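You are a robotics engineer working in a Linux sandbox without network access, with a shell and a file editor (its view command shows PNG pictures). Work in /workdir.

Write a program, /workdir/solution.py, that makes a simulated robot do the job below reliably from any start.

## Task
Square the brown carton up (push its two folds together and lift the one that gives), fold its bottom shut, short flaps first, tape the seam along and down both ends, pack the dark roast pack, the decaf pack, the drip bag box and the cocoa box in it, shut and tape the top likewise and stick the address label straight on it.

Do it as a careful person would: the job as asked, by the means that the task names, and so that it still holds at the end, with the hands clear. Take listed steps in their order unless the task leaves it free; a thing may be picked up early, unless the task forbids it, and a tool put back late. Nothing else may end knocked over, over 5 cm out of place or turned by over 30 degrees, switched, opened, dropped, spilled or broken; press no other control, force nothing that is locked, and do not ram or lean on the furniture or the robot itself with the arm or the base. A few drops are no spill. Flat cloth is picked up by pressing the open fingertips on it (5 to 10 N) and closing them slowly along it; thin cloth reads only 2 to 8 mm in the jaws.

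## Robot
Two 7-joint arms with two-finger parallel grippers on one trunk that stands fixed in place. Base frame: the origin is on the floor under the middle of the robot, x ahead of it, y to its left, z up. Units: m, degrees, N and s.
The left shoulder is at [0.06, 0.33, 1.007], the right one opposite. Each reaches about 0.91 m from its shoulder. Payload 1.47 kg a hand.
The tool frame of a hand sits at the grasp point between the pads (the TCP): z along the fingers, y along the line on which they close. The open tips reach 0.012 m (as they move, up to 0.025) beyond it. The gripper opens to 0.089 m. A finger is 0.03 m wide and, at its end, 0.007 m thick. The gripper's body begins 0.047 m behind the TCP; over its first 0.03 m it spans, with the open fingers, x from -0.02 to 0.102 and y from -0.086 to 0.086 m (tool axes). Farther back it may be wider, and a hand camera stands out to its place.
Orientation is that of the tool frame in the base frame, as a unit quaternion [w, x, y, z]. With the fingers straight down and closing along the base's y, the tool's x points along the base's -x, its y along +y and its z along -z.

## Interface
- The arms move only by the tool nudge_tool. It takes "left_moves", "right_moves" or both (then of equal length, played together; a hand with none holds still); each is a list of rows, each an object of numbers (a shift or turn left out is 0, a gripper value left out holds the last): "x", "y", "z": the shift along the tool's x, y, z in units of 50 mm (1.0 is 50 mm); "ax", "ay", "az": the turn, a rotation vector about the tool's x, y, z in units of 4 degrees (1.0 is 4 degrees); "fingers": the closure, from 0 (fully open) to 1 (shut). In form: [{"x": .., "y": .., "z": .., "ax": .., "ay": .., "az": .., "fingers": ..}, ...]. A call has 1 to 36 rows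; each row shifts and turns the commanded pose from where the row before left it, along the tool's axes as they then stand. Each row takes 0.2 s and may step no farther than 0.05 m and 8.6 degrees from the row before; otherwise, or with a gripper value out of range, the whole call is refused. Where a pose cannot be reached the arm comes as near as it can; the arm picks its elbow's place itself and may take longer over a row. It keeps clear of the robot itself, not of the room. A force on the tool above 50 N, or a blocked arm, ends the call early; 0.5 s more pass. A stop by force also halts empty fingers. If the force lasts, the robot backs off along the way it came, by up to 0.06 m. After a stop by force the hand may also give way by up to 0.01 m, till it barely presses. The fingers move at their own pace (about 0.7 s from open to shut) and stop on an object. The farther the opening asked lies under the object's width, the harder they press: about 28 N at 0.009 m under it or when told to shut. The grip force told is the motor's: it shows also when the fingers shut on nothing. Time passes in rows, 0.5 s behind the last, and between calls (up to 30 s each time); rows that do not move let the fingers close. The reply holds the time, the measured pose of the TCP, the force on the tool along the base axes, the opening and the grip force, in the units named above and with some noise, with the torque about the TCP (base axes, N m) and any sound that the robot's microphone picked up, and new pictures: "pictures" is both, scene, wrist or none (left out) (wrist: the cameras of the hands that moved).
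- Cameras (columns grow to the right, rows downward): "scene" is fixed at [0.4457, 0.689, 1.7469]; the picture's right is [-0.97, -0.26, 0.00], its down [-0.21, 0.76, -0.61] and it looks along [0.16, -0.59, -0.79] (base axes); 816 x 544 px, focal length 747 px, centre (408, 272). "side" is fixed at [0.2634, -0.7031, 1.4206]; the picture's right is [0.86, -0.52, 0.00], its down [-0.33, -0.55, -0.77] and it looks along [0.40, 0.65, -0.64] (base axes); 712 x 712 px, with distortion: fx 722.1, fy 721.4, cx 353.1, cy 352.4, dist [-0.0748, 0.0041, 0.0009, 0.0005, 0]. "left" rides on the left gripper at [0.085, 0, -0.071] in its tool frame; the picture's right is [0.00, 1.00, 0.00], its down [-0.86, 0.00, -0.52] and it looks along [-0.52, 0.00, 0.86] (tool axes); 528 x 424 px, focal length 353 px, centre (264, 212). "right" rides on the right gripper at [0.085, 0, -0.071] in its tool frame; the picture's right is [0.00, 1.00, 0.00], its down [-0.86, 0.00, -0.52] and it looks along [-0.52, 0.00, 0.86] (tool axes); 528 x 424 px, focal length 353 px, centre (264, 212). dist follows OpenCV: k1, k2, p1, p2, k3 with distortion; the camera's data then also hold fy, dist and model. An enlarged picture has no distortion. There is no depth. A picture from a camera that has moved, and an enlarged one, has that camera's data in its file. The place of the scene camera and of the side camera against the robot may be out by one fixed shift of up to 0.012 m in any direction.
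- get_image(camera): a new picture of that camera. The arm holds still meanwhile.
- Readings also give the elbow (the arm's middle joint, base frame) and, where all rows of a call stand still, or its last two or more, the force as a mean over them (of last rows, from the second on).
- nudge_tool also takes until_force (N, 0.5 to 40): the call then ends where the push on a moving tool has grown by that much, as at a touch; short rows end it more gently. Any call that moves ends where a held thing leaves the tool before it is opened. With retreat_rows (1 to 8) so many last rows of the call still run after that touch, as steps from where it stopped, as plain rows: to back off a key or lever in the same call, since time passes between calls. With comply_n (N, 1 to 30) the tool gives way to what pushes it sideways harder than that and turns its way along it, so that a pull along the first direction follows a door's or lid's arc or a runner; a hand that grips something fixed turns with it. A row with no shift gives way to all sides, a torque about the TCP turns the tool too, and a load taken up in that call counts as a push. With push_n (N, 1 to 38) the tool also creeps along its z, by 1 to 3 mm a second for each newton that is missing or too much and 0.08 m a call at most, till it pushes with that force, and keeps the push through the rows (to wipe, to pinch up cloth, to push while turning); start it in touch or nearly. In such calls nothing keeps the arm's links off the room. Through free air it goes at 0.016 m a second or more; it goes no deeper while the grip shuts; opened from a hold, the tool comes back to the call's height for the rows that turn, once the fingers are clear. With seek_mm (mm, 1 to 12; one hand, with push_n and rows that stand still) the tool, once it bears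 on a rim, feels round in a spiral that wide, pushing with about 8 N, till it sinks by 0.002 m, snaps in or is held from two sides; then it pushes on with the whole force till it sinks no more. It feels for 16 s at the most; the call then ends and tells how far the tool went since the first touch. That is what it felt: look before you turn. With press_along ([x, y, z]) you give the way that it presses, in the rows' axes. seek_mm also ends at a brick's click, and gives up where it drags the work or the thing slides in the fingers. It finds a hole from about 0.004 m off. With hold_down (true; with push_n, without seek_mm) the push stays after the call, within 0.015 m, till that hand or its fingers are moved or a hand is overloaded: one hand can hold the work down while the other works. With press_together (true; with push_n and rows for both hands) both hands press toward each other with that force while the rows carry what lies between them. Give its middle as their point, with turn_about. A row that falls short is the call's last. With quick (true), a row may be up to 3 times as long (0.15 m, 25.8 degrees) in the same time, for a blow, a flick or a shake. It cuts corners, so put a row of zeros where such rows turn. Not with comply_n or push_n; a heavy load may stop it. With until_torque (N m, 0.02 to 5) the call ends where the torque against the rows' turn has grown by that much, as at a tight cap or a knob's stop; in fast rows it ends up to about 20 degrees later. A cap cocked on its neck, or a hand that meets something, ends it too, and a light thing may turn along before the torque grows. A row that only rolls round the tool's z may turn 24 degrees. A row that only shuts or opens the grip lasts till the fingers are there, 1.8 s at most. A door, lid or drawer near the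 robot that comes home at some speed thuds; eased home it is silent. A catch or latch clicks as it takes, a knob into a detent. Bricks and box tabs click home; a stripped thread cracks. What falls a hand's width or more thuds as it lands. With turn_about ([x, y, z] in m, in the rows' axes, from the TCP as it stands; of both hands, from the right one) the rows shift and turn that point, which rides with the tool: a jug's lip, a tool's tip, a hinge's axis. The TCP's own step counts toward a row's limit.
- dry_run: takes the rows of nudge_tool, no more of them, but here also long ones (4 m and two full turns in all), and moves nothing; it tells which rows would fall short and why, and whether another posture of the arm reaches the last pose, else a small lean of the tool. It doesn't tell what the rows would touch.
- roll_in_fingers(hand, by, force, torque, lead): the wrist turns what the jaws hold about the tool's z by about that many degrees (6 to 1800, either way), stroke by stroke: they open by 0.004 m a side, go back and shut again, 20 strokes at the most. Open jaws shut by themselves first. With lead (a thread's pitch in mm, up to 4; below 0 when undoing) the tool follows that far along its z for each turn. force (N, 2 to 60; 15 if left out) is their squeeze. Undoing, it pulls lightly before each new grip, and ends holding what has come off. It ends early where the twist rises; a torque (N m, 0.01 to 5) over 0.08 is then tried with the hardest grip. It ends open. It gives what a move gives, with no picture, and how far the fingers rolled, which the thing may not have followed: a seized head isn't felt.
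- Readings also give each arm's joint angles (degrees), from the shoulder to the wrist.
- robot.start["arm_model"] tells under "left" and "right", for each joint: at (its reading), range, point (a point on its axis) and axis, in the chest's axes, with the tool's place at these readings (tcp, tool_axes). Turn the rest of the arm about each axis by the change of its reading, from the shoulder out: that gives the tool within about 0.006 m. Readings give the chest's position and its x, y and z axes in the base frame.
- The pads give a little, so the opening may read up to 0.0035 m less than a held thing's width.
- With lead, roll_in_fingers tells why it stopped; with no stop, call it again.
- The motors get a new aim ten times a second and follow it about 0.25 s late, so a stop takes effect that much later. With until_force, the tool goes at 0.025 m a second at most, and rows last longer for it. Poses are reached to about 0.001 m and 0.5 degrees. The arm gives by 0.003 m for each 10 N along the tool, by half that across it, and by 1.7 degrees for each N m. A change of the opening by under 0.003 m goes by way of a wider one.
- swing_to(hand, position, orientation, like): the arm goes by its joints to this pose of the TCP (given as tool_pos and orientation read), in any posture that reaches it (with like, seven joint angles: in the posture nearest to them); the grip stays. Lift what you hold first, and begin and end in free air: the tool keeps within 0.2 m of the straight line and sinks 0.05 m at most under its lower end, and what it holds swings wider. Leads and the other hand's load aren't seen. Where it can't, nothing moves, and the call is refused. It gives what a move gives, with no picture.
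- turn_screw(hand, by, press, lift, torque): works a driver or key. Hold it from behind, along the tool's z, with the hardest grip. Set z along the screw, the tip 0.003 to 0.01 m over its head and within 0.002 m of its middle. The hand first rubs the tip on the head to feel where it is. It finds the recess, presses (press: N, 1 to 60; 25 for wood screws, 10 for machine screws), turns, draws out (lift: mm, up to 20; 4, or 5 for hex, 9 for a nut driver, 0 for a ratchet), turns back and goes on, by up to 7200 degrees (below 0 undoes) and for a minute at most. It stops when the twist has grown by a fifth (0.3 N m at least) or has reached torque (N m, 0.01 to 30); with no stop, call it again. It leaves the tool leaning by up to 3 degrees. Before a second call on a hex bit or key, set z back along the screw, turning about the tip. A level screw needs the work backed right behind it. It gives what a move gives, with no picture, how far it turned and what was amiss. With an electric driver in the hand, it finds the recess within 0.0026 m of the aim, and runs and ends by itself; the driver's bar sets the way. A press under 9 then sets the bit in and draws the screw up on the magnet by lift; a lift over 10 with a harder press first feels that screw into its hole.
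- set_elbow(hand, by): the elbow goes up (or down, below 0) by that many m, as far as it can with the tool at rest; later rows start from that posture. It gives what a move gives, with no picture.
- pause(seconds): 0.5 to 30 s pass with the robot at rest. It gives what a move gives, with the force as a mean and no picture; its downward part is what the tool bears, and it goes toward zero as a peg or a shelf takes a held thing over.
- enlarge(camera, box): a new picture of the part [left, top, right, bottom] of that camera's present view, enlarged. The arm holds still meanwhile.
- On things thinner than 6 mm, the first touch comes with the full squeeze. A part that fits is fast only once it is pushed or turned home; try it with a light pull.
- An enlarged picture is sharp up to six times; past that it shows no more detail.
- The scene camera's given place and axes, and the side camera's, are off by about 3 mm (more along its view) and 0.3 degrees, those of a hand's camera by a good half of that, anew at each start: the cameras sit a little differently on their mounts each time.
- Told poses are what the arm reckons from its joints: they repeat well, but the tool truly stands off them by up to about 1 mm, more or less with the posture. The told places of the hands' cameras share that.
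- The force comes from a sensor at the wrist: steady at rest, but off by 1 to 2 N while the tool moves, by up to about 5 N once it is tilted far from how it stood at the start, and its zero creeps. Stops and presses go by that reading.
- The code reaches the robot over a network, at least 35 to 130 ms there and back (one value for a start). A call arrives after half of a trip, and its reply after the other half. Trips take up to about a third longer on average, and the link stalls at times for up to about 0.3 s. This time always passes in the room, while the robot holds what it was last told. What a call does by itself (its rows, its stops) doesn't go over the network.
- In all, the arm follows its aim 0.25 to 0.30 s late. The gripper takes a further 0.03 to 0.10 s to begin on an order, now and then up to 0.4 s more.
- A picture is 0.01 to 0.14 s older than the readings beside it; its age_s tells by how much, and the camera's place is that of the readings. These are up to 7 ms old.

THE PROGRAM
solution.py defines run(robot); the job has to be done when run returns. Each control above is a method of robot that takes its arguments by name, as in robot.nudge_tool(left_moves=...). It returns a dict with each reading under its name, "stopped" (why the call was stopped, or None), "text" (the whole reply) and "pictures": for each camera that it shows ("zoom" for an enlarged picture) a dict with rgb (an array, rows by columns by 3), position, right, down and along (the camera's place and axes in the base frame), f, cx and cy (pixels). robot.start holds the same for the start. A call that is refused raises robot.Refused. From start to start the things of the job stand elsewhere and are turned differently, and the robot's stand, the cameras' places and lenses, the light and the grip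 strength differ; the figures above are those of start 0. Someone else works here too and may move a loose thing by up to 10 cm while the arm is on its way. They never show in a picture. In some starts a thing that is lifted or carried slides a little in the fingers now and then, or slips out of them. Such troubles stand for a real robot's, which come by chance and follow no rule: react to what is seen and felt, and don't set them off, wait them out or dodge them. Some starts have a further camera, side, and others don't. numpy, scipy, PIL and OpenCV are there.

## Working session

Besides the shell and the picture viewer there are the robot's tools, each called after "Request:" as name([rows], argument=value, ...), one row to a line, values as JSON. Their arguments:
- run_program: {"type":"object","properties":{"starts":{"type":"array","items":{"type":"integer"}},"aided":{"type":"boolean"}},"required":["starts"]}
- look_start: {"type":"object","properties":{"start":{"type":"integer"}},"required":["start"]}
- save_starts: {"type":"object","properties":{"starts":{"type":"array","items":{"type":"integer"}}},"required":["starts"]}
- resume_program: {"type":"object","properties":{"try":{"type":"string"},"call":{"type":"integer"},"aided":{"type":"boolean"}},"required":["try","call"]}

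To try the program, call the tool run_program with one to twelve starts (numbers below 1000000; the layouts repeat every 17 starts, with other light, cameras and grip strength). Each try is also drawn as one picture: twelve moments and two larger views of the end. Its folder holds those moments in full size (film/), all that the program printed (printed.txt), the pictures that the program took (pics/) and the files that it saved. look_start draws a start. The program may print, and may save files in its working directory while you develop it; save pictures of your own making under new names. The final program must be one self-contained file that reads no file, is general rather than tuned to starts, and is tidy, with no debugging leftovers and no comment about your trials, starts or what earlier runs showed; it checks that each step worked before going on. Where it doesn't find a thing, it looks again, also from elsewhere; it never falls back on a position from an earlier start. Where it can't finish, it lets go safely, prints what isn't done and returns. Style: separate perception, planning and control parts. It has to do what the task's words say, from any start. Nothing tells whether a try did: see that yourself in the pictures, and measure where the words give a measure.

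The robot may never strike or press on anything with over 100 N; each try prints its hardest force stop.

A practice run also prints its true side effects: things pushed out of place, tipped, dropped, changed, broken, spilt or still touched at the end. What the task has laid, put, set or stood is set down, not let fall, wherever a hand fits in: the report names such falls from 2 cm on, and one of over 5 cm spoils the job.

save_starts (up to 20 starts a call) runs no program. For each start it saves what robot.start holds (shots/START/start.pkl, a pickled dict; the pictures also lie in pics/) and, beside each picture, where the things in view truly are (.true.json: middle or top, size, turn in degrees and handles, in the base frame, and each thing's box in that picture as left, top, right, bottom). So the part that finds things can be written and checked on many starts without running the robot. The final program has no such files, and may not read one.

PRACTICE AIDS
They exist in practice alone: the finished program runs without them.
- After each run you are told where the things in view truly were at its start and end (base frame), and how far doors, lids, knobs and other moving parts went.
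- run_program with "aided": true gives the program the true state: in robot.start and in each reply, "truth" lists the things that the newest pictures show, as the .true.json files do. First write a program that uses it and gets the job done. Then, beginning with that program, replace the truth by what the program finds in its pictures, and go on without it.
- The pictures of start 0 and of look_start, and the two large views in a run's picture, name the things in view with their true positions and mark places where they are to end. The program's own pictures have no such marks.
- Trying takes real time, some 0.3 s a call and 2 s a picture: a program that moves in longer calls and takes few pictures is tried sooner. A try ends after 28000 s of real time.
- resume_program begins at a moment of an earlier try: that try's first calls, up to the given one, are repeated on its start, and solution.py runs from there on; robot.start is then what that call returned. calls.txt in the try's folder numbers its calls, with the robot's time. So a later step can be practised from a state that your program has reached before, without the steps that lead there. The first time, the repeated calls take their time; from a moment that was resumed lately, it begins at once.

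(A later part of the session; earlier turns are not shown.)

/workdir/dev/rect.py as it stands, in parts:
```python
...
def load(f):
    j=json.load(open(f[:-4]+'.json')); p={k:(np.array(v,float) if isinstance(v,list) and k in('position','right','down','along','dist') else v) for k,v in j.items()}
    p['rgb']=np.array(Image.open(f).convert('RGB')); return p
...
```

```bash
cd /workdir/src; cat a_geom.py c_plan.py
```

```text
"""Erect a carton, tape its bottom, pack four goods in it, tape its top and label it.

The parts, in order: measures and geometry, perception, planning, control, and the job itself.
Lengths are in metres, angles in degrees, forces in newtons, and places in the base frame.
"""
import math

import cv2
import numpy as np
from scipy.optimize import least_squares
from scipy.spatial.transform import Rotation

# ----------------------------------------------------------------------------------------------
# Measures and geometry
# ----------------------------------------------------------------------------------------------
X, Y, Z = np.eye(3)
SIGNS = np.array([[i, j, k] for i in (-1, 1) for j in (-1, 1) for k in (-1, 1)])
RING = np.array([[-1, -1, 0], [1, -1, 0], [1, 1, 0], [-1, 1, 0]])
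HANDS = ('left', 'right')
SIDE = {'left': 1, 'right': -1}
TABLE, TABLE_EDGE = 0.74, 0.49

LONG, SHORT, FLAP, CARD = 0.22, 0.19, 0.095, 0.0035     # inner wall lengths, flap depth, thickness
LONG_HINGE, SHORT_HINGE = 0.056, 0.052                  # heights of the flaps' creases over mid-wall
END, FLANK = LONG / 2 + CARD, SHORT / 2 + CARD          # outer faces, from the carton's middle
LID, RIM = LONG_HINGE + CARD / 2, LONG_HINGE + FLAP         # a shut and an open end, from the middle

GOODS = {'dark roast pack': (0.100, 0.055, 0.044), 'decaf pack': (0.100, 0.055, 0.044),
         'drip bag box': (0.085, 0.055, 0.040), 'cocoa box': (0.075, 0.050, 0.042)}
LABEL_LENGTH, LABEL_WIDTH, FEEDER_TOP = 0.110, 0.092, 0.815

# The gun's frame lies in the axis of its roll: x toward the nose, z up as it lies.
GUN_GRIP = np.array([-0.0805, -0.026, 0.006])
GUN_ROLLER = np.array([0.106, -0.059, 0.001])
GUN_MIDDLE, ROLLER_RADIUS = TABLE + 0.029, 0.012

FULL_WIDTH, TIP = 0.0888, 0.0245                        # open jaws; shut fingertips beyond the TCP
TIP_CORNERS = np.array([[i * x, j * y, z] for x, y, z in ((0.016, 0.006, TIP), (0.008, 0.013, 0.015))
                        for i in (-1, 1) for j in (-1, 1)])


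class Trouble(Exception):
    """A step did not go as it should."""


def cos(degrees):
    return math.cos(math.radians(degrees))


def sin(degrees):
    return math.sin(math.radians(degrees))


def unit(v):
    return np.asarray(v, float) / np.linalg.norm(v)


def wrap(degrees, period=360):
    return (degrees + period / 2) % period - period / 2


def heading(azimuth):
    return np.array([cos(azimuth), sin(azimuth), 0.0])


def azimuth_of(v):
    return math.degrees(math.atan2(v[1], v[0]))


def rot(axis, degrees):
    return Rotation.from_rotvec(unit(axis) * math.radians(degrees)).as_matrix()


def frame(z, x):
    """The axes (as columns) with this z and with x as near as can be to the one given."""
    z = unit(z)
    x = unit(x - z * (x @ z))
    return np.column_stack([x, np.cross(z, x), z])


def ramp(value, *knots):
    """The piecewise straight function through the (input, output) knots."""
    return float(np.interp(value, *zip(*knots)))


def sweep(start, end, step):
    """Values after start up to end, no farther apart than step."""
    return np.linspace(start, end, 1 + max(1, math.ceil(abs(end - start) / step)))[1:]


class Place:
    """Where a thing is: a point of it and its axes, turned by yaw and then pitched about its y."""

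    def __init__(self, point, yaw, pitch=0.0):
        self.point, self.yaw, self.pitch = np.array(point, float), float(yaw), float(pitch)
        self.axes = rot(Z, yaw) @ rot(Y, pitch)
        self.x, self.y, self.z = self.axes.T

    def at(self, x=0.0, y=0.0, z=0.0):
        return self.point + self.axes @ (x, y, z)

    def gap_to(self, other):
        return float(np.linalg.norm((self.point - other.point)[:2]))


class Block(Place):
    """A box round a place, of this length, width and height."""

    def __init__(self, point, yaw, size):
        super().__init__(point, yaw)
        self.size = np.array(size, float)
        self.top = self.point[2] + self.size[2] / 2

    @classmethod
    def standing(cls, point, yaw, size):
        return cls((point[0], point[1], TABLE + size[2] / 2), yaw, size)

    def moved(self, shift):
        return Block(self.point + shift, self.yaw, self.size)

    def corners(self):
        return self.point + (SIGNS * self.size / 2) @ self.axes.T

    def outline(self):
        """Points round its foot."""
        edges = np.concatenate([np.linspace(a, b, 8, endpoint=False) for a, b in zip(RING, np.roll(RING, -1, 0))])
        return self.point * (1, 1, 0) + (edges * self.size / 2) @ self.axes.T + (TABLE + 0.003) * Z

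    def distance(self, points):
        """How far the nearest of the points stays from it."""
        return float((np.abs((points - self.point) @ self.axes) - self.size / 2).max(-1).min())

    def clearance(self, other):
        return min(self.distance(other.outline()), other.distance(self.outline()))


# ----------------------------------------------------------------------------------------------
# Planning: poses (point, axes) of the hands and paths made of them
# ----------------------------------------------------------------------------------------------
# The carton is worked on with its seam aslant: so the gun meets both end walls nearly head-on,
# within reach of the right arm, and the left arm stays out of its way.
WORK_YAW, TAPE_LEG = -42.0, 0.055
SHOULDERS = {hand: np.array([0.06, 0.33 * SIDE[hand], 1.007]) for hand in HANDS}
CAMERA_POINT = np.array([0.085, 0.0, -0.071])
CAMERA_AXES = np.array([[0.0, 1.0, 0.0], [-0.855, 0.0, -0.519], [-0.519, 0.0, 0.855]]).T


def work_place(label):
    """Where the carton stands: before the robot, with room for a good between it and the feeder."""
    return Place((0.612, np.clip(label.point[1] - 0.32, -0.08, -0.04), TABLE), WORK_YAW)


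def leaning(toward=0.0, tilt=0.0, camera=0.0):
    """Fingers down with the camera toward one azimuth, then the wrist leant toward another."""
    return rot(heading(toward + 90), tilt) @ frame(-Z, heading(camera))


def shifted(pose, shift):
    return pose[0] + shift, pose[1]


def closure(width):
    return float(np.clip(1 - width / FULL_WIDTH, 0, 1))


def tip_length(width):
    """How far the fingertips reach beyond the TCP at this opening."""
    return TIP + 0.070 * width - 2.364 * width ** 2


def stretch(hand, pose):
    """The share of the arm's reach that a pose takes."""
    return np.linalg.norm(pose[0] - 0.25 * pose[1][:, 2] - SHOULDERS[hand]) / 0.735


def ready_pose(hand):
    return np.array([0.45, 0.30 * SIDE[hand], 1.08]), leaning(180, 20)


def viewing(eye, target, up=Z):
    """The pose that puts a hand's camera at eye, looking at target."""
    along, down = frame(np.subtract(target, eye), -up).T[[2, 0]]
    axes = Rotation.from_matrix(np.column_stack([np.cross(down, along), down, along]) @ CAMERA_AXES.T).as_matrix()
    return eye - axes @ CAMERA_POINT, axes


def touching(point, normal, axes):
    """Shut fingertips, centred over point, just touch the face that has this outward normal."""
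    middle = axes[:, 2] * TIP
    return point - middle + normal * ((middle - TIP_CORNERS @ axes.T) @ normal).max(), axes


def pivoting(point, normal, axes):
    """The foremost corner of the shut fingertips is at point."""
    corners = TIP_CORNERS[:4] @ axes.T
    return point - corners[np.argmin(corners @ normal)], axes


CLAMP_WIDTH, CLAMP_ROLL = FULL_WIDTH, 15


def clamp_poses(box, gap, grip):
    """The open right hand square on one long wall and the left fingertip as a pivot opposite it."""
    axes = box.axes @ rot(Y, CLAMP_ROLL) @ frame(Y, -Z)
    right = box.at(grip[0], -FLANK - gap - tip_length(CLAMP_WIDTH), grip[1]), axes
    toward = 90 + ramp(box.yaw, (-47, -8), (-15, 0))
    left = pivoting(box.at(grip[0], FLANK + gap, grip[1]), box.y, leaning(toward, 57, toward - 90))
    return {'left': left, 'right': right}


def clamp_approach(box, grip):
    """Where the hands come from, and go to, over the things on the table."""
    poses = clamp_poses(box, 0.02, grip)
    return {'left': shifted(poses['left'], 0.08 * (Y + Z) - 0.03 * X),
            'right': shifted(poses['right'], 0.10 * Z - 0.02 * box.y)}


def resting_height(pitch, bottom):
    """How high the middle of a carton on the table is; bottom is how far that end stands out."""
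    upright = cos(pitch)
    return TABLE + END * abs(sin(pitch)) + (RIM * upright if upright > 0 else -bottom * upright)


def stand_up_path(tube, work):
    """From lying on a short wall to standing bottom-up at the work place, just off the table."""
    path = []
    for t in sweep(0, 1, 1 / 18):
        point = tube.point + t * (work.point - tube.point) * X
        point[2] = resting_height(90 * t - 90, RIM) + ramp(t, (0, 0.015), (0.3, 0.03), (1, 0.055))
        path.append(Place(point, tube.yaw, 90 * t - 90))
    start, end = path[-1].point, work.point + (RIM + 0.055) * Z
    return path + [Place(start + min(1, 1.6 * t) * (end - start), tube.yaw + t * (work.yaw - tube.yaw))
                   for t in sweep(0, 1, 1 / 12)]


def turn_over_path(box, work):
    """From bottom-up to upright at the work place, just off the table."""
    path = []
    for t in sweep(0, 1, 1 / 36):
        point = box.point + min(1, 3 * t) * (work.point - box.point) - 0.04 * sin(180 * t) * box.x
        point[2] = resting_height(-180 * t, LID) + ramp(t, (0, 0.02), (0.1, 0.05))
        path.append(Place(point, box.yaw + min(1, 3 * t) * (work.yaw - box.yaw), -180 * t))
    return path


def short_flap_pose(box, end, angle, lift=0.0):
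    """The right fingertips bear down on the edge of a short flap that is folded by angle."""
    inward = -end * box.x
    along, outer = Z * cos(angle) + inward * sin(angle), Z * sin(angle) - inward * cos(angle)
    axes = leaning(box.yaw - 90, ramp(angle, (25, 20), (80, 5)), box.yaw)
    edge = (box.at(end * LONG / 2, 0, SHORT_HINGE) + along * (FLAP - ramp(angle, (50, 0), (95, 0.006)))
            + outer * CARD * min(1, 0.5 + angle / 10) + inward * ramp(angle, (0, 0), (5, 0.0015), (25, 0)))
    press = ramp(angle, (20, 0.007), (45, 0.0035), (90, 0.0023))
    return edge + (lift - press) * Z - axes @ (0, -0.006 * np.sign(axes[2, 1]), TIP), axes


def short_flaps_hold(box, height):
    """The open left hand bridges both short flaps, beside the right long flap's sweep."""
    axes = leaning(box.yaw + 180, ramp(height, (0.04, 0), (0.12, 14)), box.yaw + 90)
    return box.at(0, 0.03, SHORT_HINGE + CARD + height) - axes[:, 2] * tip_length(FULL_WIDTH), axes


def flap_hand(box, hand):
    return leaning(90, 45, 0) if hand == 'left' else leaning(box.yaw - 90, 45, box.yaw)


def long_flap_pose(box, hand, angle, gap, along=0.0):
    """A hand's fingertips over the outer face of its long flap, which is folded by angle."""
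    inward = -SIDE[hand] * box.y
    up, outer = Z * cos(angle) + inward * sin(angle), Z * sin(angle) - inward * cos(angle)
    point = box.at(along, SIDE[hand] * SHORT / 2, LONG_HINGE) + up * ramp(angle, (40, 0.073), (90, 0.055))
    return touching(point + outer * (CARD + gap), outer, flap_hand(box, hand))


SEAM_HOLD_WIDTH = 0.066


def seam_hold(box, height):
    """The half-open left hand astride the seam, on the half that the gun comes to last."""
    axes = leaning(box.yaw + 180, 25, box.yaw)
    return box.at(-0.05, 0, LID + height + 0.016 * sin(25)) - axes[:, 2] * tip_length(SEAM_HOLD_WIDTH), axes


def flank_hold(box, height):
    """The shut left hand on the left long flap, clear of the gun's track."""
    return touching(box.at(-0.03, 0.072, LID + height), Z, flap_hand(box, 'left'))


def gun_grasp(gun, height=0.0):
    return gun.at(*GUN_GRIP) + height * Z, frame(-Z, gun.x)


class Track:
    """The right hand's poses that lead the gun's roller up one end wall, along the seam and down
    the other. Depth is how far the roller is aimed into the card; swing leans the gun toward the
    start wall."""

    START_SWING, END_SWING = 62, -72

    def __init__(self, box):
        self.box, self.roller = box, (GUN_ROLLER - GUN_GRIP) * (1, -1, -1)

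    def lengthen(self, early):
        """Allow for a roller that has met the start wall sooner than planned."""
        self.roller[0] += early / sin(self.START_SWING)

    def pose(self, x, z, swing):
        axes = self.box.axes @ rot(Y, swing) @ frame(Y, -Z)
        return self.box.at(x, 0, z) - axes @ self.roller, axes

    def above(self):
        return self.pose(0.05, LID + 0.12, 0)

    def before(self):
        return self.pose(END + 0.045, LID + 0.08, 35)

    def after(self):
        return self.pose(-END - 0.06, LID + 0.05, -10)

    def start_wall(self, down, depth):
        return self.pose(END + ROLLER_RADIUS - depth, LID - down, self.START_SWING)

    def top(self, x, depth):
        return self.pose(x, LID + ROLLER_RADIUS - depth, 0)

    def end_wall(self, down, depth, swing=END_SWING):
        return self.pose(-END - ROLLER_RADIUS + depth, LID - down, swing)

    def corner(self, side, rise, depth, swing):
        radius = ROLLER_RADIUS + 0.003 - depth
        return self.pose(side * (END - 0.003 + radius * cos(rise)), LID - 0.003 + radius * sin(rise), swing)

    def first_corner(self, wall_depth, top_depth):
        return [self.corner(1, rise, ramp(rise, (0, wall_depth), (30, top_depth)),
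                            ramp(rise, (15, self.START_SWING), (90, 10))) for rise in sweep(0, 90, 10)]

    def second_corner(self, top_depth, wall_depth):
        return [self.corner(-1, rise, ramp(rise, (45, wall_depth), (90, top_depth)),
                            ramp(rise, (0, -50), (45, -20), (90, 0))) for rise in sweep(90, 0, 10)]


# The goods: where they may lie, how they are slid aside and how they are picked up

BACK_OF_TABLE = Block.standing((1.08, 0.0), 0, (0.4, 2.0, 0.4))      # where the leaflet stands


def hand_points(pose, width):
    """Points all over a hand."""
    half = width / 2
    parts = [((-0.037, -0.052, -0.19), (0.037, 0.052, -0.047)), ((-0.058, -0.03, -0.12), (0.108, 0.03, -0.066)),
             ((-0.018, -0.055 - 0.36 * width, -0.09), (0.018, 0.055 + 0.36 * width, -0.05))]
    for side in (-1, 1):
        parts += [((-0.016, side * half, -0.012), (0.016, side * (half + 0.013), tip_length(width))),
                  ((-0.018, side * half, -0.05), (0.018, side * (half + 0.024), -0.012))]
    points = np.concatenate([np.stack(np.meshgrid(*np.linspace(low, high, 5).T), -1).reshape(-1, 3) for low, high in parts])
    return pose[0] + points @ pose[1].T


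def fits(hand, pose, width, obstacles, margin=0.005):
    """The arm reaches the pose, its wrist is not wound up, and the hand touches nothing."""
    outward = azimuth_of(pose[0] - SHOULDERS[hand])
    if stretch(hand, pose) > 0.985 or abs(wrap(azimuth_of(pose[1][:, 0]) - outward)) > 135:
        return False
    points = hand_points(pose, width)
    return all(block.distance(points) > margin for block in obstacles)


def hand_for(block):
    return 'left' if block.point[1] > -0.05 else 'right'


def carton_block(box):
    return Block.standing(box.point, box.yaw, (2 * END, 2 * FLANK, box.point[2] + RIM - TABLE))


def feeder_block(label):
    return Block.standing(label.at(0.028), label.yaw, (0.12, 0.12, FEEDER_TOP - TABLE))


def label_block(label):
    return Block.standing(label.point, label.yaw, (LABEL_LENGTH, LABEL_WIDTH, FEEDER_TOP + 0.003 - TABLE))


def gun_blocks(gun):
    return [Block.standing(gun.at(-0.12, -0.026), gun.yaw, (0.14, 0.025, 0.045)),
            Block.standing(gun.at(0.032, -0.008), gun.yaw, (0.175, 0.126, 0.058))]


def work_room(flat, work):
    """The parts of the table that must be free while the carton is squared up and turned."""
    return [Block.standing(flat.point, flat.yaw, (0.06, LONG + SHORT + 0.10, 0.1)),
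            Block.standing(work.point, work.yaw, (2 * END + 0.08, 2 * FLANK + 0.08, 0.1)),
            Block.standing(work.at(0, -0.2), work.yaw, (0.21, 0.3, 0.1))]


STACK_GRIP, STACK_GAP = 0.041, 0.007      # from the carton's middle: a packing hand, a good's inner end
GOOD_GRIP_DEPTH, GOOD_GRIP_PLAY = 0.008, 0.016


def good_grasp(good, camera):
    """The hand over the good, with its camera toward one end: the hand's back then clears the carton."""
    offset = good.size[0] / 2 + STACK_GAP - STACK_GRIP
    point = good.point + offset * heading(camera) + (good.size[2] / 2 - GOOD_GRIP_DEPTH) * Z
    return point, leaning(camera=camera)


def find_grasp(hand, good, obstacles):
    """A free grasp from which the good can be lifted straight up, or None."""
    if any(good.clearance(block) < 0.002 for block in obstacles if block.top > good.top + 0.02):
        return None
    outward = azimuth_of(good.point - SHOULDERS[hand])
    for camera in sorted((good.yaw, good.yaw + 180), key=lambda azimuth: abs(wrap(azimuth - outward))):
        if fits(hand, good_grasp(good, camera), good.size[1] + GOOD_GRIP_PLAY, obstacles + [BACK_OF_TABLE]):
            return good_grasp(good, camera)
    return None


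def find_slide(hand, good, in_the_way, obstacles, acceptable):
    """The shortest slide over the table to an acceptable place: the pose of shut fingertips on
    the good's top and their shift, or None."""
    inward = azimuth_of(SHOULDERS[hand] - good.point)
    presses = [touching(good.at(z=good.size[2] / 2), Z, leaning(toward, tilt, inward + 180))
               for toward, tilt in ((inward, 0), (inward, 20), (inward, 38), (90 * SIDE[hand], 25))]
    presses = [pose for pose in presses if fits(hand, pose, 0, obstacles)]
    near = [(block, min(0.008, good.clearance(block) - 0.001)) for block in in_the_way]
    directions = list(range(0, 360, 15))
    for length in sweep(0.01, 0.3, 0.01):
        found = []
        for direction in directions[:]:
            shift = length * heading(direction)
            there = good.moved(shift)
            if any(there.clearance(block) < least for block, least in near):
                directions.remove(direction)
            elif (there.outline()[:, 0].min() > TABLE_EDGE + 0.002 and abs(there.point[1]) < 0.5
                  and acceptable(there) and acceptable(good.moved(shift * (1 + 0.012 / length)))):
                found += [(min(there.clearance(block) for block in obstacles), pose, shift * (1 + 0.008 / length))
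                          for pose in presses if fits(hand, shifted(pose, shift), 0, obstacles)][:1]
        if found:
            return max(found, key=lambda option: option[0])[1:]
    return None


def stack_pose(box, hand, good, below):
    """Where a hand sets a good down: each hand has one end of the carton, and its camera points
    to the other end."""
    floor = box.point[2] - SHORT_HINGE + CARD / 2 + below
    point = box.at(-SIDE[hand] * (good.size[0] / 2 + STACK_GAP))
    return good_grasp(Block((*point[:2], floor + good.size[2] / 2), box.yaw, good.size), box.yaw + 90 - 90 * SIDE[hand])


def good_view(hand, good):
    """A hand's camera nearly over a good, higher than the carton."""
    outward = unit((good.point - SHOULDERS[hand]) * (1, 1, 0))
    back = max(0.03, np.linalg.norm((good.point - SHOULDERS[hand])[:2]) - 0.62)
    return viewing(good.point - back * outward + 0.36 * Z, good.point - 0.03 * outward, outward)
```

```bash
cd /workdir/src; cat d_ctrl.py e_job.py; cat mk.sh dev.py x6.py
```

```text
# ----------------------------------------------------------------------------------------------
# Control
# ----------------------------------------------------------------------------------------------
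STIFFNESS = 1150.0      # N/m, of a hand that is aimed into something firm


class Slipped(Trouble):
    """A carried thing has left the fingers."""


class Arms:
    """Moves the hands along paths given in the base frame and keeps the newest readings."""

    NATURAL_POSTURE = [0.0, 20.0, 0.0, 100.0, 0.0, 70.0, 0.0]

    def __init__(self, robot):
        self.robot, self.readings, self.sounds = robot, robot.start, ''
        self.aim = {hand: self.pose(hand) for hand in HANDS}
        self.carrying = dict.fromkeys(HANDS, False)

    def pose(self, hand):
        w, x, y, z = self.readings[hand + '_orientation']
        return np.array(self.readings[hand + '_tool_pos']), Rotation.from_quat([x, y, z, w]).as_matrix()

    def force(self, hand):
        return np.array(self.readings[hand + '_wrist_force'])

    def width(self, hand):
        return self.readings[hand + '_width']

    def rebase(self, *hands):
        """Count further moves from the measured pose; this takes out sag and drift in free air."""
        for hand in hands or HANDS:
            self.aim[hand] = self.pose(hand)

    def _call(self, control, **arguments):
        try:
            self.readings = getattr(self.robot, control)(**arguments)
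        except self.robot.Refused as refusal:
            raise Trouble('the robot refused a move: %s' % refusal) from refusal
        self.sounds += ' %s' % self.readings.get('heard', '')
        return self.readings

    def _cut_up(self, paths, step, turn):
        """The paths in equal numbers of poses that are each one row apart."""
        poses = {hand: [self.aim[hand]] for hand in paths}
        for goals in zip(*paths.values()):
            legs = {hand: (*poses[hand][-1], goal[0] - poses[hand][-1][0],
                           Rotation.from_matrix(poses[hand][-1][1].T @ goal[1]).as_rotvec())
                    for hand, goal in zip(paths, goals)}
            count = max(max(np.linalg.norm(shift) / step, math.degrees(np.linalg.norm(spin)) / turn)
                        for _, _, shift, spin in legs.values())
            for hand, (point, axes, shift, spin) in legs.items():
                poses[hand] += [(point + t * shift, axes @ Rotation.from_rotvec(t * spin).as_matrix())
                                for t in sweep(0, 1, 1 / max(count - 1e-3, 1))]
        return {hand: poses[hand][1:] for hand in paths}

    @staticmethod
    def _row(before, after):
        shift = before[1].T @ (after[0] - before[0]) / 0.05
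        spin = np.degrees(Rotation.from_matrix(before[1].T @ after[1]).as_rotvec()) / 4
        return dict(zip(('x', 'y', 'z', 'ax', 'ay', 'az'), map(float, (*shift, *spin))))

    def move(self, paths, step=0.04, turn=8.0, widths=None, guard=None):
        """Play paths ({hand: [pose, ...]}) together. With guard, stop and return False where the
        push grows by that force."""
        poses = self._cut_up(paths, step, turn)
        widths = widths or {}
        while any(poses.values()):
            call = {} if guard is None else {'until_force': guard}
            for hand, path in poses.items():
                rows = [self._row(*pair) for pair in zip([self.aim[hand]] + path, path[:36])]
                if hand in widths:
                    rows[0]['fingers'] = closure(widths[hand])
                call[hand + '_moves'] = rows
            stopped = self._call('nudge_tool', **call)['stopped'] or ''
            if any('out of reach' in key for key in self.readings):
                self.rebase(*poses)
                raise Trouble('a pose is out of reach')
            if not stopped:
                self.aim.update({hand: path[:36][-1] for hand, path in poses.items()})
                poses = {hand: path[36:] for hand, path in poses.items()}
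                continue
            self.rebase()
            if 'left the tool' in stopped:
                if any(self.carrying[hand] for hand in poses):
                    raise Slipped('a thing has slipped out of the fingers')
                done = int(stopped.split('row')[1].split()[0].strip(':,'))
                poses = self._cut_up({hand: path[min(done, len(path) - 1):] for hand, path in poses.items()},
                                     step, turn)
            elif guard is not None and 'limit' not in stopped and 'blocked' not in stopped:
                return False
            else:
                raise Trouble('the arm was ' + stopped.split(';')[0])
        return True

    def go(self, hand, *path, width=None, **options):
        return self.move({hand: path}, widths=None if width is None else {hand: width}, **options)

    def go_both(self, *path, **options):
        """Like go, for a path of {hand: pose}."""
        return self.move({hand: [poses[hand] for poses in path] for hand in path[0]}, **options)

    def shift(self, hand, shift, **options):
        return self.go(hand, shifted(self.aim[hand], shift), **options)

    def feel(self, hand, pose_at, normal, depth, deepest, force):
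        """Go to ever deeper poses until a face pushes back; gives that depth and the push."""
        free = self.force(hand)
        while depth <= deepest:
            self.go(hand, pose_at(depth), step=0.005)
            push = (self.force(hand) - free) @ normal
            if push > force:
                return depth, push
            depth += 0.003
        raise Trouble('the %s hand has met nothing' % hand)

    def set_elbow(self, hand, height):
        self._call('set_elbow', hand=hand, by=float(height - self.readings[hand + '_elbow'][2]))
        self.rebase(hand)

    def grip(self, hand, width):
        self._call('nudge_tool', **{hand + '_moves': [{'fingers': closure(width)}]})
        return self.width(hand)

    def wait(self, seconds):
        self._call('pause', seconds=seconds)

    def swing(self, hand, pose):
        """Go to a pose in free air, in the arm's natural posture."""
        x, y, z, w = map(float, Rotation.from_matrix(pose[1]).as_quat())
        stopped = self._call('swing_to', hand=hand, position=[float(v) for v in pose[0]],
                             orientation=[w, x, y, z], like=self.NATURAL_POSTURE)['stopped']
        self.rebase(hand)
        if stopped:
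            raise Trouble('the arm was ' + stopped.split(';')[0])

    def picture(self, camera):
        try:
            return self.robot.get_image(camera=camera)['pictures'][camera]
        except self.robot.Refused as refusal:
            raise Trouble('there is no picture: %s' % refusal) from refusal


# ----------------------------------------------------------------------------------------------
# The job
# ----------------------------------------------------------------------------------------------
class Job:
    def __init__(self, robot):
        self.arms = Arms(robot)
        self.box = self.gun = self.label = self.work = None
        self.goods, self.stacks = {}, dict.fromkeys(HANDS, 0.0)

    def home(self, *hands, **options):
        self.arms.go_both({hand: ready_pose(hand) for hand in hands or HANDS}, **options)
        self.arms.rebase(*hands)

    # Carrying the carton between both hands

    def carry(self, box, path, grip):
        arms = self.arms
        arms.go_both(clamp_approach(box, grip), clamp_poses(box, 0.02, grip), widths={'left': 0, 'right': CLAMP_WIDTH})
        arms.rebase()
        free, gap = arms.force('left') - arms.force('right'), 0.002
        while True:
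            arms.go_both(clamp_poses(box, gap, grip), step=0.006)
            squeeze = (arms.force('left') - arms.force('right') - free) @ box.y / 2
            if squeeze > 9:
                break
            gap -= max(0.001, (10.5 - max(squeeze, 4)) / 1300)
            if gap < -0.03:
                raise Trouble('the hands have not met the carton')
        end = path[-1]
        down = Place(end.point * (1, 1, 0) + (resting_height(end.pitch, LID) - 0.001) * Z, end.yaw, end.pitch)
        arms.go_both(*[clamp_poses(place, gap, grip) for place in [Place(box.point + 0.012 * Z, box.yaw, box.pitch)] + path],
                     step=0.015, turn=6)
        arms.go_both(clamp_poses(Place(down.point + 0.014 * Z, down.yaw, down.pitch), gap, grip), step=0.015)
        arms.go_both(clamp_poses(down, gap, grip), step=0.004)
        arms.go_both(clamp_poses(down, gap + 0.014, grip), step=0.004)
        arms.go_both(clamp_poses(down, 0.02, grip), clamp_approach(down, grip))
        self.home()
        self.box = Place(down.point + 0.001 * Z, down.yaw)

    # The goods

    def slide(self, hand, press, shift):
        """Draw a good over the table with the shut fingertips on its top."""
        arms = self.arms
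        high = press[0] * (1, 1, 0) + 1.02 * Z, press[1]
        arms.go(hand, high, shifted(press, 0.03 * Z), width=0)
        arms.rebase(hand)
        depth, push = arms.feel(hand, lambda d: shifted(press, -d * Z), Z, -0.002, 0.012, 2.0)
        bearing = shifted(press, -(depth + (6.5 - push) / STIFFNESS) * Z)
        arms.go(hand, bearing, bearing, shifted(bearing, shift), step=0.008)
        self.note('slid', hand)
        arms.go(hand, shifted(press, shift + 0.012 * Z), step=0.008)
        arms.go(hand, shifted(high, shift))

    def pack(self, name):
        arms, box = self.arms, self.box
        good = self.see_good(name)
        hand = hand_for(good)
        solid = [other for key, other in self.goods.items() if key != name] + gun_blocks(self.gun)
        solid += [feeder_block(self.label), carton_block(box)]
        obstacles = solid + [label_block(self.label)]
        if find_grasp(hand, good, obstacles) is None:
            self.slide(hand, *find_slide(hand, good, solid, obstacles, lambda there: find_grasp(hand, there, obstacles)))
            good = self.see_good(name)
        grasp = find_grasp(hand, good, obstacles)
        high = grasp[0] * (1, 1, 0) + (box.point[2] + RIM + 0.065) * Z, grasp[1]
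        arms.go(hand, high, shifted(grasp, 0.075 * Z), width=good.size[1] + GOOD_GRIP_PLAY)
        arms.rebase(hand)
        arms.picture(hand)
        arms.go(hand, shifted(grasp, 0.035 * Z))
        if not arms.go(hand, grasp, guard=8):
            raise Trouble('a finger has landed on something')
        if abs(arms.grip(hand, 0) - good.size[1]) > 0.006:
            raise Trouble('the %s is not in the fingers' % name)
        arms.carrying[hand] = True
        arms.go(hand, shifted(grasp, 0.02 * Z), step=0.01)
        spot = stack_pose(box, hand, good, self.stacks[hand])
        entry = shifted(spot, SIDE[hand] * 0.018 * box.x)
        over = entry[0] * (1, 1, 0) + high[0][2] * Z, entry[1]
        arms.go(hand, high, over)
        arms.rebase(hand)
        arms.picture(hand)
        clear = max(self.stacks.values()) - self.stacks[hand] + 0.015
        if not arms.go(hand, shifted(entry, clear * Z), shifted(spot, clear * Z), shifted(spot, 0.010 * Z), guard=9):
            raise Trouble('the %s does not go in' % name)
        arms.feel(hand, lambda d: shifted(spot, -d * Z), Z, -0.002, 0.012, 3.0)
        self.note('set', hand)
        arms.carrying[hand] = False
        arms.grip(hand, good.size[1] + 0.012)
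        arms.go(hand, shifted(spot, 0.04 * Z), shifted(entry, 0.06 * Z), over, step=0.025)
        arms.picture(hand)
        self.stacks[hand] += good.size[2]
        del self.goods[name]
        self.home(hand)

    # Flaps

    def fold_short_flap(self, end, angle):
        arms, box = self.arms, self.box
        arms.go('right', short_flap_pose(box, end, 0, 0.035), width=0)
        arms.rebase('right')
        arms.go('right', short_flap_pose(box, end, 0, 0.011))
        arms.go('right', short_flap_pose(box, end, 0), step=0.004)
        arms.go('right', *[short_flap_pose(box, end, a) for a in sweep(0, angle, 5)])
        arms.go('right', *[short_flap_pose(box, end, a, 0.003 + (angle - a) * 0.0002) for a in sweep(angle, 50, 10)],
                short_flap_pose(box, end, 45, 0.05))

    def fold_long_flap(self, hand):
        arms, box = self.arms, self.box
        along = -0.03 if hand == 'left' else 0.0
        arms.go(hand, long_flap_pose(box, hand, 0, 0.008, along), width=0)
        if not arms.go(hand, *[long_flap_pose(box, hand, a, -0.003, along) for a in (0, 8, 16, 24)], guard=14):
            raise Trouble('a long flap is jammed')
        arms.go(hand, *[long_flap_pose(box, hand, a, -0.003, along) for a in sweep(24, 90, 7)],
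                long_flap_pose(box, hand, 90, -0.012, along), step=0.012)

    def fold_flaps(self, depth):
        arms, box = self.arms, self.box
        arms.go('right', (box.at(-0.05, -0.16, RIM + 0.06), short_flap_pose(box, -1, 0)[1]), width=0)
        for end in (-1, 1):
            self.fold_short_flap(end, depth)
        outside = shifted(long_flap_pose(box, 'right', 0, 0.09), 0.06 * Z)
        arms.go('right', outside)
        arms.go('left', shifted(short_flaps_hold(box, 0.12), 0.12 * Y), short_flaps_hold(box, 0.12), width=FULL_WIDTH)
        arms.go('left', short_flaps_hold(box, 0.08), short_flaps_hold(box, 0.04), short_flaps_hold(box, -0.008), step=0.015)
        self.fold_long_flap('right')
        arms.go('left', short_flaps_hold(box, 0.04), short_flaps_hold(box, 0.125))
        arms.go('left', shifted(long_flap_pose(box, 'left', 0, 0.05, -0.03), 0.06 * Z), width=0)
        self.fold_long_flap('left')
        arms.wait(2)
        arms.go_both(*[{hand: long_flap_pose(box, hand, a, gap, -0.03 if hand == 'left' else 0.0) for hand in HANDS}
                       for a, gap in [(a, 0) for a in sweep(96, 36, 12)] + [(25, 0.07)]])
        self.home()

    # The tape gun

    def take_gun(self):
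        arms, gun = self.arms, self.gun
        arms.go('right', shifted(gun_grasp(gun, 0.15), -0.05 * X), gun_grasp(gun, 0.06), width=0.055)
        arms.rebase('right')
        arms.go('right', gun_grasp(gun), step=0.02)
        if not 0.017 < arms.grip('right', 0) < 0.027:
            raise Trouble('the gun is not in the fingers')
        arms.carrying['right'] = True
        arms.go('right', gun_grasp(gun, 0.02), shifted(gun_grasp(gun, 0.2), -0.05 * gun.x), step=0.02)
        upright = np.array([0.44, -0.27, 1.2]), frame(Y, -Z)
        arms.go('right', (np.array([0.5, -0.38, 1.08]), leaning(-90, 30)), upright)
        stop = np.array([0.43, -0.085, 1.07])
        arms.go('left', (stop + 0.15 * Y, frame(-Y, X)), (stop + TIP * Y, frame(-Y, X)), width=0)
        arms.rebase()
        arms.go('right', shifted(upright, 0.15 * Y), step=0.015)
        arms.go('right', shifted(upright, 0.10 * Y))

    def return_gun(self):
        arms, gun = self.arms, self.gun
        arms.go('right', (np.array([0.56, -0.38, 1.14]), leaning(-100, 40)), shifted(gun_grasp(gun, 0.2), -0.05 * gun.x))
        arms.go('right', gun_grasp(gun, 0.14))
        arms.go('right', gun_grasp(gun, 0.02), gun_grasp(gun, -0.001), step=0.012)
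        arms.carrying['right'] = False
        arms.grip('right', 0.055)
        arms.go('right', gun_grasp(gun, 0.06), shifted(gun_grasp(gun, 0.15), -0.05 * X))
        self.home('right')

    def tape(self):
        arms, box = self.arms, self.box
        track = Track(box)

        def roll(normal, depth, poses, free, wanted):
            for pose in poses:
                arms.go('right', pose(depth), step=0.01)
                force = arms.force('right') - free
                depth += float(np.clip((wanted - force @ normal) / STIFFNESS, -0.003, 0.003))
                self.note('push %.1f drag %.1f depth %.1f' % (force @ normal, force @ np.cross(box.y, normal), depth * 1000))
                if force @ np.cross(box.y, normal) > 6:
                    raise Trouble('the gun does not roll')
            return depth

        arms.go_both({'left': (np.array([0.45, 0.30, 1.12]), seam_hold(box, 0)[1]), 'right': track.above()},
                     widths={'left': SEAM_HOLD_WIDTH})
        free_top = arms.force('right')
        arms.go('right', (arms.aim['right'][0], track.end_wall(0, 0)[1]))
        free_end = arms.force('right')
        arms.go('right', track.above())
        arms.go('right', track.before())
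        arms.set_elbow('right', box.point[2] + 0.24)
        arms.go('right', track.start_wall(TAPE_LEG, -0.025))
        arms.go('left', seam_hold(box, 0.10), seam_hold(box, 0.07))
        arms.rebase()
        arms.go('left', seam_hold(box, -0.0145), step=0.015)
        free, arms.sounds = arms.force('right'), ''
        depth, push = arms.feel('right', lambda d: track.start_wall(TAPE_LEG, d), box.x, -0.010, 0.018, 1.5)
        track.lengthen(push / STIFFNESS - depth)
        self.note('early %.1f' % ((push / STIFFNESS - depth) * 1000))
        depth = roll(box.x, 0.005, [lambda d, z=z: track.start_wall(z, d) for z in (TAPE_LEG, 0.033, 0.008)], free, 5.5)
        if 'rip' not in arms.sounds:
            raise Trouble('the tape does not stick')
        arms.go('right', *track.first_corner(depth, 0.0025))
        top = roll(Z, 0.005, [lambda d, x=x: track.top(x, d) for x in (0.082, 0.075)], free_top, 8)
        arms.go('left', seam_hold(box, 0.0), seam_hold(box, 0.025), step=0.012)
        arms.go('left', flank_hold(box, 0.03), flank_hold(box, 0.004), width=0)
        arms.go('left', flank_hold(box, -0.0125), step=0.006)
        top = roll(Z, top, [lambda d, x=x: track.top(x, d) for x in (0.02, -0.045, -END + 0.012)], free_top, 8)
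        arms.go('right', *track.second_corner(top - 0.001, 0.003))
        depth = roll(-box.x, 0.004, [lambda d, z=z: track.end_wall(z, d, ramp(z, (0.006, -56), (0.016, track.END_SWING)))
                                     for z in (0.006, 0.010, 0.016, 0.030, 0.052, 0.075)], free_end, 5.5)
        arms.sounds = ''
        for swing in (-50, -44, -40, -36, -32):
            arms.go('right', track.end_wall(0.075, depth * 0.7, swing), step=0.02)
            if 'snap' in arms.sounds:
                break
        arms.go('right', track.end_wall(0.075, -0.03, swing), track.after())
        arms.go('left', flank_hold(box, 0.0), flank_hold(box, 0.03), step=0.012)
        self.home('left')
        arms.go('right', track.above(), track.before())
        arms.set_elbow('right', 1.3)

    def note(self, text, hand='right'):
        pass
#!/bin/bash
# usage: mk.sh [experiment.py]
cd /workdir/src
if [ -n "$1" ]; then cat a_geom.py $(ls b_perc.py 2>/dev/null) c_plan.py d_ctrl.py e_job.py dev.py $1 > ../solution.py
else cat a_geom.py b_perc.py c_plan.py d_ctrl.py e_job.py > ../solution.py; fi
python3 -c "import ast;ast.parse(open('/workdir/solution.py').read())"


# ---- development overlay
import time
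np.set_printoptions(precision=4, suppress=True, linewidth=200)
def fm(v,n): return '['+' '.join('%.*f'%(n,x) for x in v)+']'
T={}; LOG={'t0':time.time(),'q':True,'n':0}
def _note(r):
    for t in r.get('truth',[]) or []: T[t['name'].replace('brown carton ','')]=dict(t,clock=r.get('clock'))
def cstate():
    if 'brown carton' not in T: return ''
    c=T['brown carton']
    return 'C%s y%.0f t%.0f '%(fm(np.array(c['centre'])*1000,0),c['yaw'],c['tilt'])+' '.join('%s=%.0f'%(''.join(w[0] for w in n.replace('back','k').split()[:2]),t['now']) for n,t in sorted(T.items()) if 'now' in t and n not in('left wall','back wall') and abs(t['now'])>2)
_call0=Arms._call
def _call(s,control,**a):
    r=_call0(s,control,**a); _note(r); LOG['n']+=1
    hs=[h for h in HANDS if h+'_moves' in a or a.get('hand')==h]
    odd=' '.join('%s'%str(r[k])[:110] for k in r if 'reach' in k or k in('heard','stopped') and r[k])
    print('%d t%.1f/%.0f '%(LOG['n'],r['clock'],time.time()-LOG['t0'])+' | '.join('%s%s F%s w%.0f q%s'%(h[0],fm(s.pose(h)[0]*1000,0),fm(s.force(h),1),s.width(h)*1000,fm(r[h+'_joint angles'],0)) for h in hs),('!! '+odd) if odd else '')
    c=cstate()
    if c!=LOG.get('c'): print('      ',c); LOG['c']=c
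    return r
Arms._call=_call
def _pic(s,camera):
    r=s.robot.get_image(camera=camera); _note(r); LOG['n']+=1; print(LOG['n'],'pic',camera,cstate()); return r['pictures'][camera]
Arms.picture=_pic
def _n(s,t,h='right'):
    a=s.arms; p,R=a.pose(h); q,Q=a.aim[h]
    print('      #',t,'dev',fm(Q.T@(p-q)*1000,1),fm(np.degrees(Rotation.from_matrix(Q.T@R).as_rotvec()),1),'tq',fm(R.T@a.readings[h+'_wrist_torque'],2),'el',fm(a.readings[h+'_elbow'],2))
Job.note=_n
def true_gun():
    g=T['red tape gun']; p=Place(g['centre'],g['yaw']); return Place(p.at(0.0355,0.0085,0),g['yaw'])
def true_box(a,z=None,bottom_up=True):
    a.picture('scene'); c=T['brown carton']; yaw=c['yaw']-180 if bottom_up else c['yaw']
    yaw=WORK_YAW+wrap(yaw-WORK_YAW,180)
    p=Place(c['centre'],yaw); k=T.get('back wall')
    if k and k['clock']==c['clock']: m=(np.array(c['centre'])+np.array(k['centre']))/2
    else: m=min((p.at(0,s*0.0968,0) for s in(-1,1)),key=lambda q:np.linalg.norm((q-(0.612,-0.05,0))[:2]))
    print('      true box',m,yaw,[(n,t['centre'],t.get('now')) for n,t in T.items() if 'wall' in n and t['clock']==c['clock']])
    if z: m[2]=z
    return Place(m,yaw)
def _see_good(s,name):
    g=s.goods[name]; h=hand_for(g); s.arms.go(h,good_view(h,g)); s.arms.picture(h)
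    s.goods[name]=Block.standing(T[name]['centre'],T[name]['yaw'],GOODS[name]); print('      good',name,T[name]['centre'],T[name]['yaw'],T[name]['clock']); return s.goods[name]
Job.see_good=_see_good
def start7(j):
    j.gun=Place(Place([0.679,-0.435,0.769],-2).at(0.0355,0.0085),-2); j.label=Place([0.636,0.43,0.815],-4); j.work=work_place(j.label)
    for n,(x,y,w) in zip(GOODS,((.588,.28,-95),(.587,-.27,-26),(.876,.254,-134),(.754,-.317,-1))): j.goods[n]=Block.standing((x,y),w,GOODS[n])
def run(robot):
    _note(robot.start); j=Job(robot); a=j.arms; start7(j)
    try:
        j.box=true_box(a,TABLE+LID)
        for n in GOODS: j.pack(n); print(T[n])
        j.box=true_box(a,TABLE+LID)
        j.fold_flaps(96); j.box=true_box(a,TABLE+LID)
        j.take_gun(); j.tape(); j.return_gun(); box=j.box
        a.go('left',viewing(box.at(-0.27,0.05,0.25),box.at(-0.11,0,0.0))); a.picture('left'); j.home('left')
        a.go('right',viewing(box.at(0.20,-0.22,0.25),box.at(0.11,0,0.0))); a.picture('right'); j.home('right')
    except Trouble as e: print('TROUBLE',e); a.picture('scene')
```

```bash
cd /workdir; grep -v '^      C' runs/047_start7/printed.txt | cut -c1-170 | head -70; cat dev/kin.py | head -60; python3 -c "
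import pickle;s=pickle.load(open('shots/7/start.pkl','rb'));print([j['range'] for j in s['arm_model']['left']['joints']] if 'joints' in s['arm_model']['left'] else s['arm_model']['left'])"
```

```text
1 pic scene C[677 33 797] y-42 t90 kb=90 rw=88
      true box [ 0.6145 -0.041   0.797 ] -42.0 [('back wall', [0.552, -0.115, 0.797], 91.7), ('left wall', [0.531, 0.034, 0.797], 88.3), ('right wall', [0.698, -0.115, 0.
2 t297.1/74 l[522 287 1017] F[-0.2 -0.1 -0.5] w0 q[-7 -23 12 143 10 28 -7] 
       C[677 33 797] y-42 t90 kb=90 fb=90 lb=90 rw=88
3 pic left C[677 33 797] y-42 t90 kb=90 fb=90 lb=90 rw=88
      good dark roast pack [0.588, 0.28, 0.762] -95.0 None
4 t302.0/81 l[587 265 852] F[0.0 -0.2 -0.1] w71 q[4 19 4 112 -2 49 -87] 
5 pic left C[677 33 797] y-42 t90 kb=90 fb=90 lb=90 rw=88
6 t303.8/84 l[586 263 810] F[-0.1 0.2 0.2] w71 q[4 24 4 114 -2 43 -86] 
7 t305.8/86 l[586 264 775] F[0.2 0.0 0.1] w71 q[4 28 4 114 -3 39 -86] 
       C[677 33 797] y-42 t90 kb=90 fb=90 lb=90 rb=90 rw=88
8 t307.4/89 l[586 264 775] F[0.6 0.0 0.2] w55 q[4 28 4 114 -3 39 -86] 
9 t308.4/90 l[586 264 795] F[0.1 -0.1 -1.6] w55 q[4 25 4 114 -2 41 -86] 
10 t311.8/96 l[597 -26 1014] F[0.4 0.2 -0.6] w55 q[29 38 8 56 -4 86 -7] 
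11 pic left C[677 33 797] y-42 t90 kb=90 fb=90 lb=90 rb=90 rw=88
12 t322.0/113 l[582 -12 792] F[-0.2 -0.1 -1.3] w55 q[29 42 5 87 -4 52 -6] 
13 t323.0/115 l[583 -12 784] F[-0.2 0.0 -1.0] w55 q[30 42 5 87 -4 51 -6] 
14 t323.8/116 l[583 -13 782] F[0.3 -0.1 -0.7] w55 q[30 43 5 87 -4 51 -6] 
15 t324.6/119 l[584 -13 782] F[-1.0 1.3 3.9] w55 q[29 43 5 87 -4 51 -6] 
      # set dev [-0.7 0.0 -2.6] [-0.2 -0.4 -0.1] tq [-0.16 -0.11 0.04] el [0.26 0.21 1.19]
16 t326.0/121 l[583 -13 782] F[-0.2 0.2 0.3] w68 q[29 43 5 87 -4 51 -6] 
17 t329.0/124 l[597 -26 1013] F[0.0 -0.2 0.2] w68 q[30 38 6 56 -4 87 -7] 
18 pic left C[677 33 797] y-42 t90 kb=90 fb=90 lb=90 rb=90 rw=88
19 t332.4/128 l[450 300 1080] F[-0.2 0.4 -0.1] w68 q[13 -33 -6 135 -7 58 10] 
{'name': 'dark roast pack', 'centre': [0.571, -0.002, 0.769], 'size': [0.1, 0.055, 0.044], 'yaw': -42.0, 'tilt': 0, 'foot_top_z': [0.747, 0.791], 'clock': 332.4}
20 t333.6/130 r[522 -277 1017] F[0.1 0.4 0.0] w89 q[-22 -24 27 142 22 31 -16] 
21 pic right C[677 33 797] y-42 t90 kb=90 fb=90 lb=90 rb=90 rw=88
      good decaf pack [0.587, -0.27, 0.762] -26.0 None
22 t336.5/134 r[602 -276 851] F[0.4 0.9 0.2] w71 q[-27 26 37 108 -19 52 45] 
23 pic right C[677 33 797] y-42 t90 kb=90 fb=90 lb=90 rb=90 rw=88
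24 t337.5/136 r[601 -277 811] F[0.2 0.0 0.2] w71 q[-25 30 34 110 -22 47 46] 
25 t339.5/139 r[601 -277 776] F[0.1 0.3 0.2] w71 q[-24 34 33 110 -26 43 49] 
26 t341.1/141 r[601 -277 776] F[0.2 0.2 0.3] w55 q[-24 34 33 110 -26 43 49] 
27 t342.1/143 r[601 -277 796] F[0.2 0.1 -1.5] w55 q[-25 32 34 110 -24 45 48] 
28 t348.1/154 r[631 -57 1013] F[0.2 0.1 -1.2] w55 q[-6 46 61 61 -40 91 -94] 
29 pic right C[677 33 797] y-42 t90 kb=90 fb=90 lb=90 rb=90 rw=88
30 t358.4/172 r[643 -69 794] F[0.5 0.1 -1.0] w55 q[-11 59 54 79 -49 67 -89] 
31 t359.5/174 r[644 -68 786] F[0.3 0.5 -1.1] w55 q[-11 60 54 79 -50 66 -89] 
32 t360.3/175 r[644 -68 784] F[0.6 0.3 -0.9] w55 q[-11 60 54 79 -50 66 -89] 
33 t361.1/177 r[644 -68 782] F[-0.1 0.0 3.0] w55 q[-11 60 54 79 -50 66 -89] 
      # set dev [0.9 -0.1 -3.0] [0.3 0.0 -0.1] tq [-0.03 -0.00 -0.00] el [0.33 -0.34 1.12]
34 t362.1/179 r[644 -68 780] F[0.3 0.2 0.4] w68 q[-11 60 53 79 -50 66 -89] 
35 t364.9/182 r[632 -57 1014] F[0.6 0.2 -0.1] w68 q[-5 47 60 59 -39 92 -95] 
36 pic right C[677 33 797] y-42 t90 kb=90 fb=90 lb=90 rb=90 rw=88
37 t369.2/188 r[450 -299 1082] F[0.2 0.5 -0.3] w68 q[-130 41 147 133 -31 66 30] 
{'name': 'decaf pack', 'centre': [0.656, -0.079, 0.769], 'size': [0.1, 0.055, 0.044], 'yaw': 138.0, 'tilt': 0, 'foot_top_z': [0.747, 0.791], 'clock': 369.2}
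38 t372.1/192 l[689 272 1010] F[-0.5 0.2 0.3] w68 q[11 9 -8 129 -10 -15 10] 
39 pic left C[677 33 797] y-42 t90 kb=90 fb=90 lb=90 rb=90 rw=88
      good drip bag box [0.876, 0.254, 0.76] -134.0 None
40 t375.1/197 l[860 256 839] F[0.0 -0.2 -0.1] w0 q[1 56 5 71 -11 16 7] 
41 t376.9/199 l[861 256 811] F[-0.4 0.3 0.3] w0 q[2 59 5 70 -11 14 7] 
42 t377.8/200 l[862 256 808] F[-0.1 0.4 0.5] w0 q[2 60 5 70 -11 14 7] 
43 t378.6/201 l[862 256 807] F[-0.7 0.3 2.3] w0 q[2 60 5 70 -11 13 7] 
44 t382.4/209 l[759 228 807] F[0.7 0.5 4.1] w0 q[11 42 -4 103 -12 -4 15] 
      # slid dev [5.0 -0.4 -3.3] [0.0 0.7 0.0] tq [-0.07 0.13 0.01] el [0.29 0.29 1.19]
45 t383.6/210 l[756 227 821] F[-0.2 0.3 0.0] w0 q[10 40 -4 104 -12 -2 15] 
46 t385.1/213 l[756 227 1019] F[-0.2 0.5 -0.4] w0 q[6 21 3 97 -8 24 9] 
47 t387.1/216 l[690 271 1009] F[-0.3 0.5 -0.3] w0 q[12 10 -10 129 -14 -15 13] 
48 pic left C[677 33 797] y-42 t90 kb=90 fb=90 lb=90 rb=90 rw=88
      good drip bag box [0.774, 0.226, 0.76] -133.0 None
49 t391.0/222 l[756 225 1012] F[-0.2 -0.9 0.0] w71 q[-4 64 62 20 -49 98 -100] !! row 15 (row 15: the arm is stretched; short by 0.004 m and 4.0 degrees)
TROUBLE a pose is out of reach
50 pic scene C[677 33 797] y-42 t90 kb=90 fb=90 lb=90 rb=90 rw=88
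class Kin:
    """Forward and inverse kinematics of one arm from the told model."""
    def __init__(s,m,chest):
        s.at=np.radians(m['at']); s.lo,s.hi=np.radians(np.array(m['range'])).T
        s.pt=np.array(m['point'])+chest; s.ax=np.array([unit(a) for a in m['axis']])
        s.tcp=np.array(m['tcp'])+chest; s.R0=Rot.from_matrix(np.array(m['tool_axes']).T).as_matrix()
        s.K=[np.array([[0,-a[2],a[1]],[a[2],0,-a[0]],[-a[1],a[0],0]]) for a in s.ax]; s.K2=[k@k for k in s.K]
    def chain(s,q):
        R=np.eye(3); t=np.zeros(3); P=np.empty((7,3)); A=np.empty((7,3)); d=q-s.at
        for i in range(7):
            P[i]=R@s.pt[i]+t; A[i]=R@s.ax[i]
            R=R@(np.eye(3)+math.sin(d[i])*s.K[i]+(1-math.cos(d[i]))*s.K2[i]); t=P[i]-R@s.pt[i]
        return R@s.tcp+t,R@s.R0,P,A
    def ik(s,p,R,q,it=60,margin=math.radians(2)):
        q=np.array(q,float)
        for _ in range(it):
            pp,RR,P,A=s.chain(q)
            e=np.r_[p-pp,0.3*Rot.from_matrix(R@RR.T).as_rotvec()]
            n=np.linalg.norm(e)
            if n<2e-4: break
            J=np.vstack([np.cross(A,pp-P).T,0.3*A.T])
            for _ in range(3):
                dq=J.T@np.linalg.solve(J@J.T+(1e-4+0.05*n*n)*np.eye(6),e)
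                bad=((q<=s.lo+margin)&(dq<0))|((q>=s.hi-margin)&(dq>0))
                if not bad.any(): break
                J[:,bad]=0
            q=np.clip(q+dq*min(1,0.4/max(1e-9,np.abs(dq).max())),s.lo+margin,s.hi-margin)
        return q,n
    def all(s,p,R,n=40,seed=0):
        g=np.random.default_rng(seed); out=[]
        for _ in range(n):
            q,e=s.ik(p,R,g.uniform(s.lo,s.hi)*0.7)
            if e<1e-3: out.append(q)
        return out
    def best(s,p,R,seed=None,pref=None):
        """posture near the natural one"""
        pref=np.radians([0,20,0,100,0,60,0]) if pref is None else np.radians(pref); w=np.array([.5,.5,1,.1,.3,.3,.15])
        best=None
        seeds=[np.radians(seed)] if seed is not None else [np.radians([a,20,0,100,j5,j6,j7]) for a in (10,) for j5,j6 in((0,60),(70,70),(-70,70),(0,-30)) for j7 in(-90,0,90)]
        for q in seeds:
            q,e=s.ik(p,R,q)
            if e>1e-3: continue
            for _ in range(25):
                pp,RR,P,A=s.chain(q); J=np.vstack([np.cross(A,pp-P).T,0.3*A.T]); n=np.linalg.svd(J)[2][-1]
                t=-(n@(w*(q-pref)))/(n@(w*n))
                if abs(t)<0.01: break
                q2,e2=s.ik(p,R,q+n*np.clip(t*0.6,-.2,.2))
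                if e2>1e-3: break
                q=q2
            c=w@(q-pref)**2
            if best is None or c<best[0]: best=(c,q)
        return None if best is None else np.degrees(best[1])
{'at': [85.31, -33.4, -49.12, 118.4, -24.73, 85.51, -136.59], 'range': [[-175.0, 175.0], [-116.0, 118.0], [-175.0, 175.0], [-3.0, 181.0], [-175.0, 175.0], [-95.0, 178.0], [-175.0, 175.0]], 'point': [[0.06, 0.33, 0.0], [0.06, 0.33, 0.0], [0.0468, 0.4908, 0.2446], [0.0887, 0.4654, 0.2635], [0.3629, 0.2502, 0.3063], [0.3629, 0.2502, 0.3063], [0.418, 0.1981, 0.2091]], 'axis': [[0.0, 0.0, -1.0], [0.9966, 0.0818, 0.0], [0.0451, -0.5487, -0.8348], [0.6007, 0.6826, -0.4162], [-0.7236, 0.6856, 0.0801], [0.6878, 0.7259, 0.0008], [0.0008, -0.0018, 1.0]], 'slides': [False, False, False, False, False, False, False], 'tcp': [0.4179, 0.1984, 0.0593], 'tool_axes': [[-1.0, 0.0009, 0.0008], [0.0009, 1.0, 0.0018], [-0.0008, 0.0018, -1.0]]}
```

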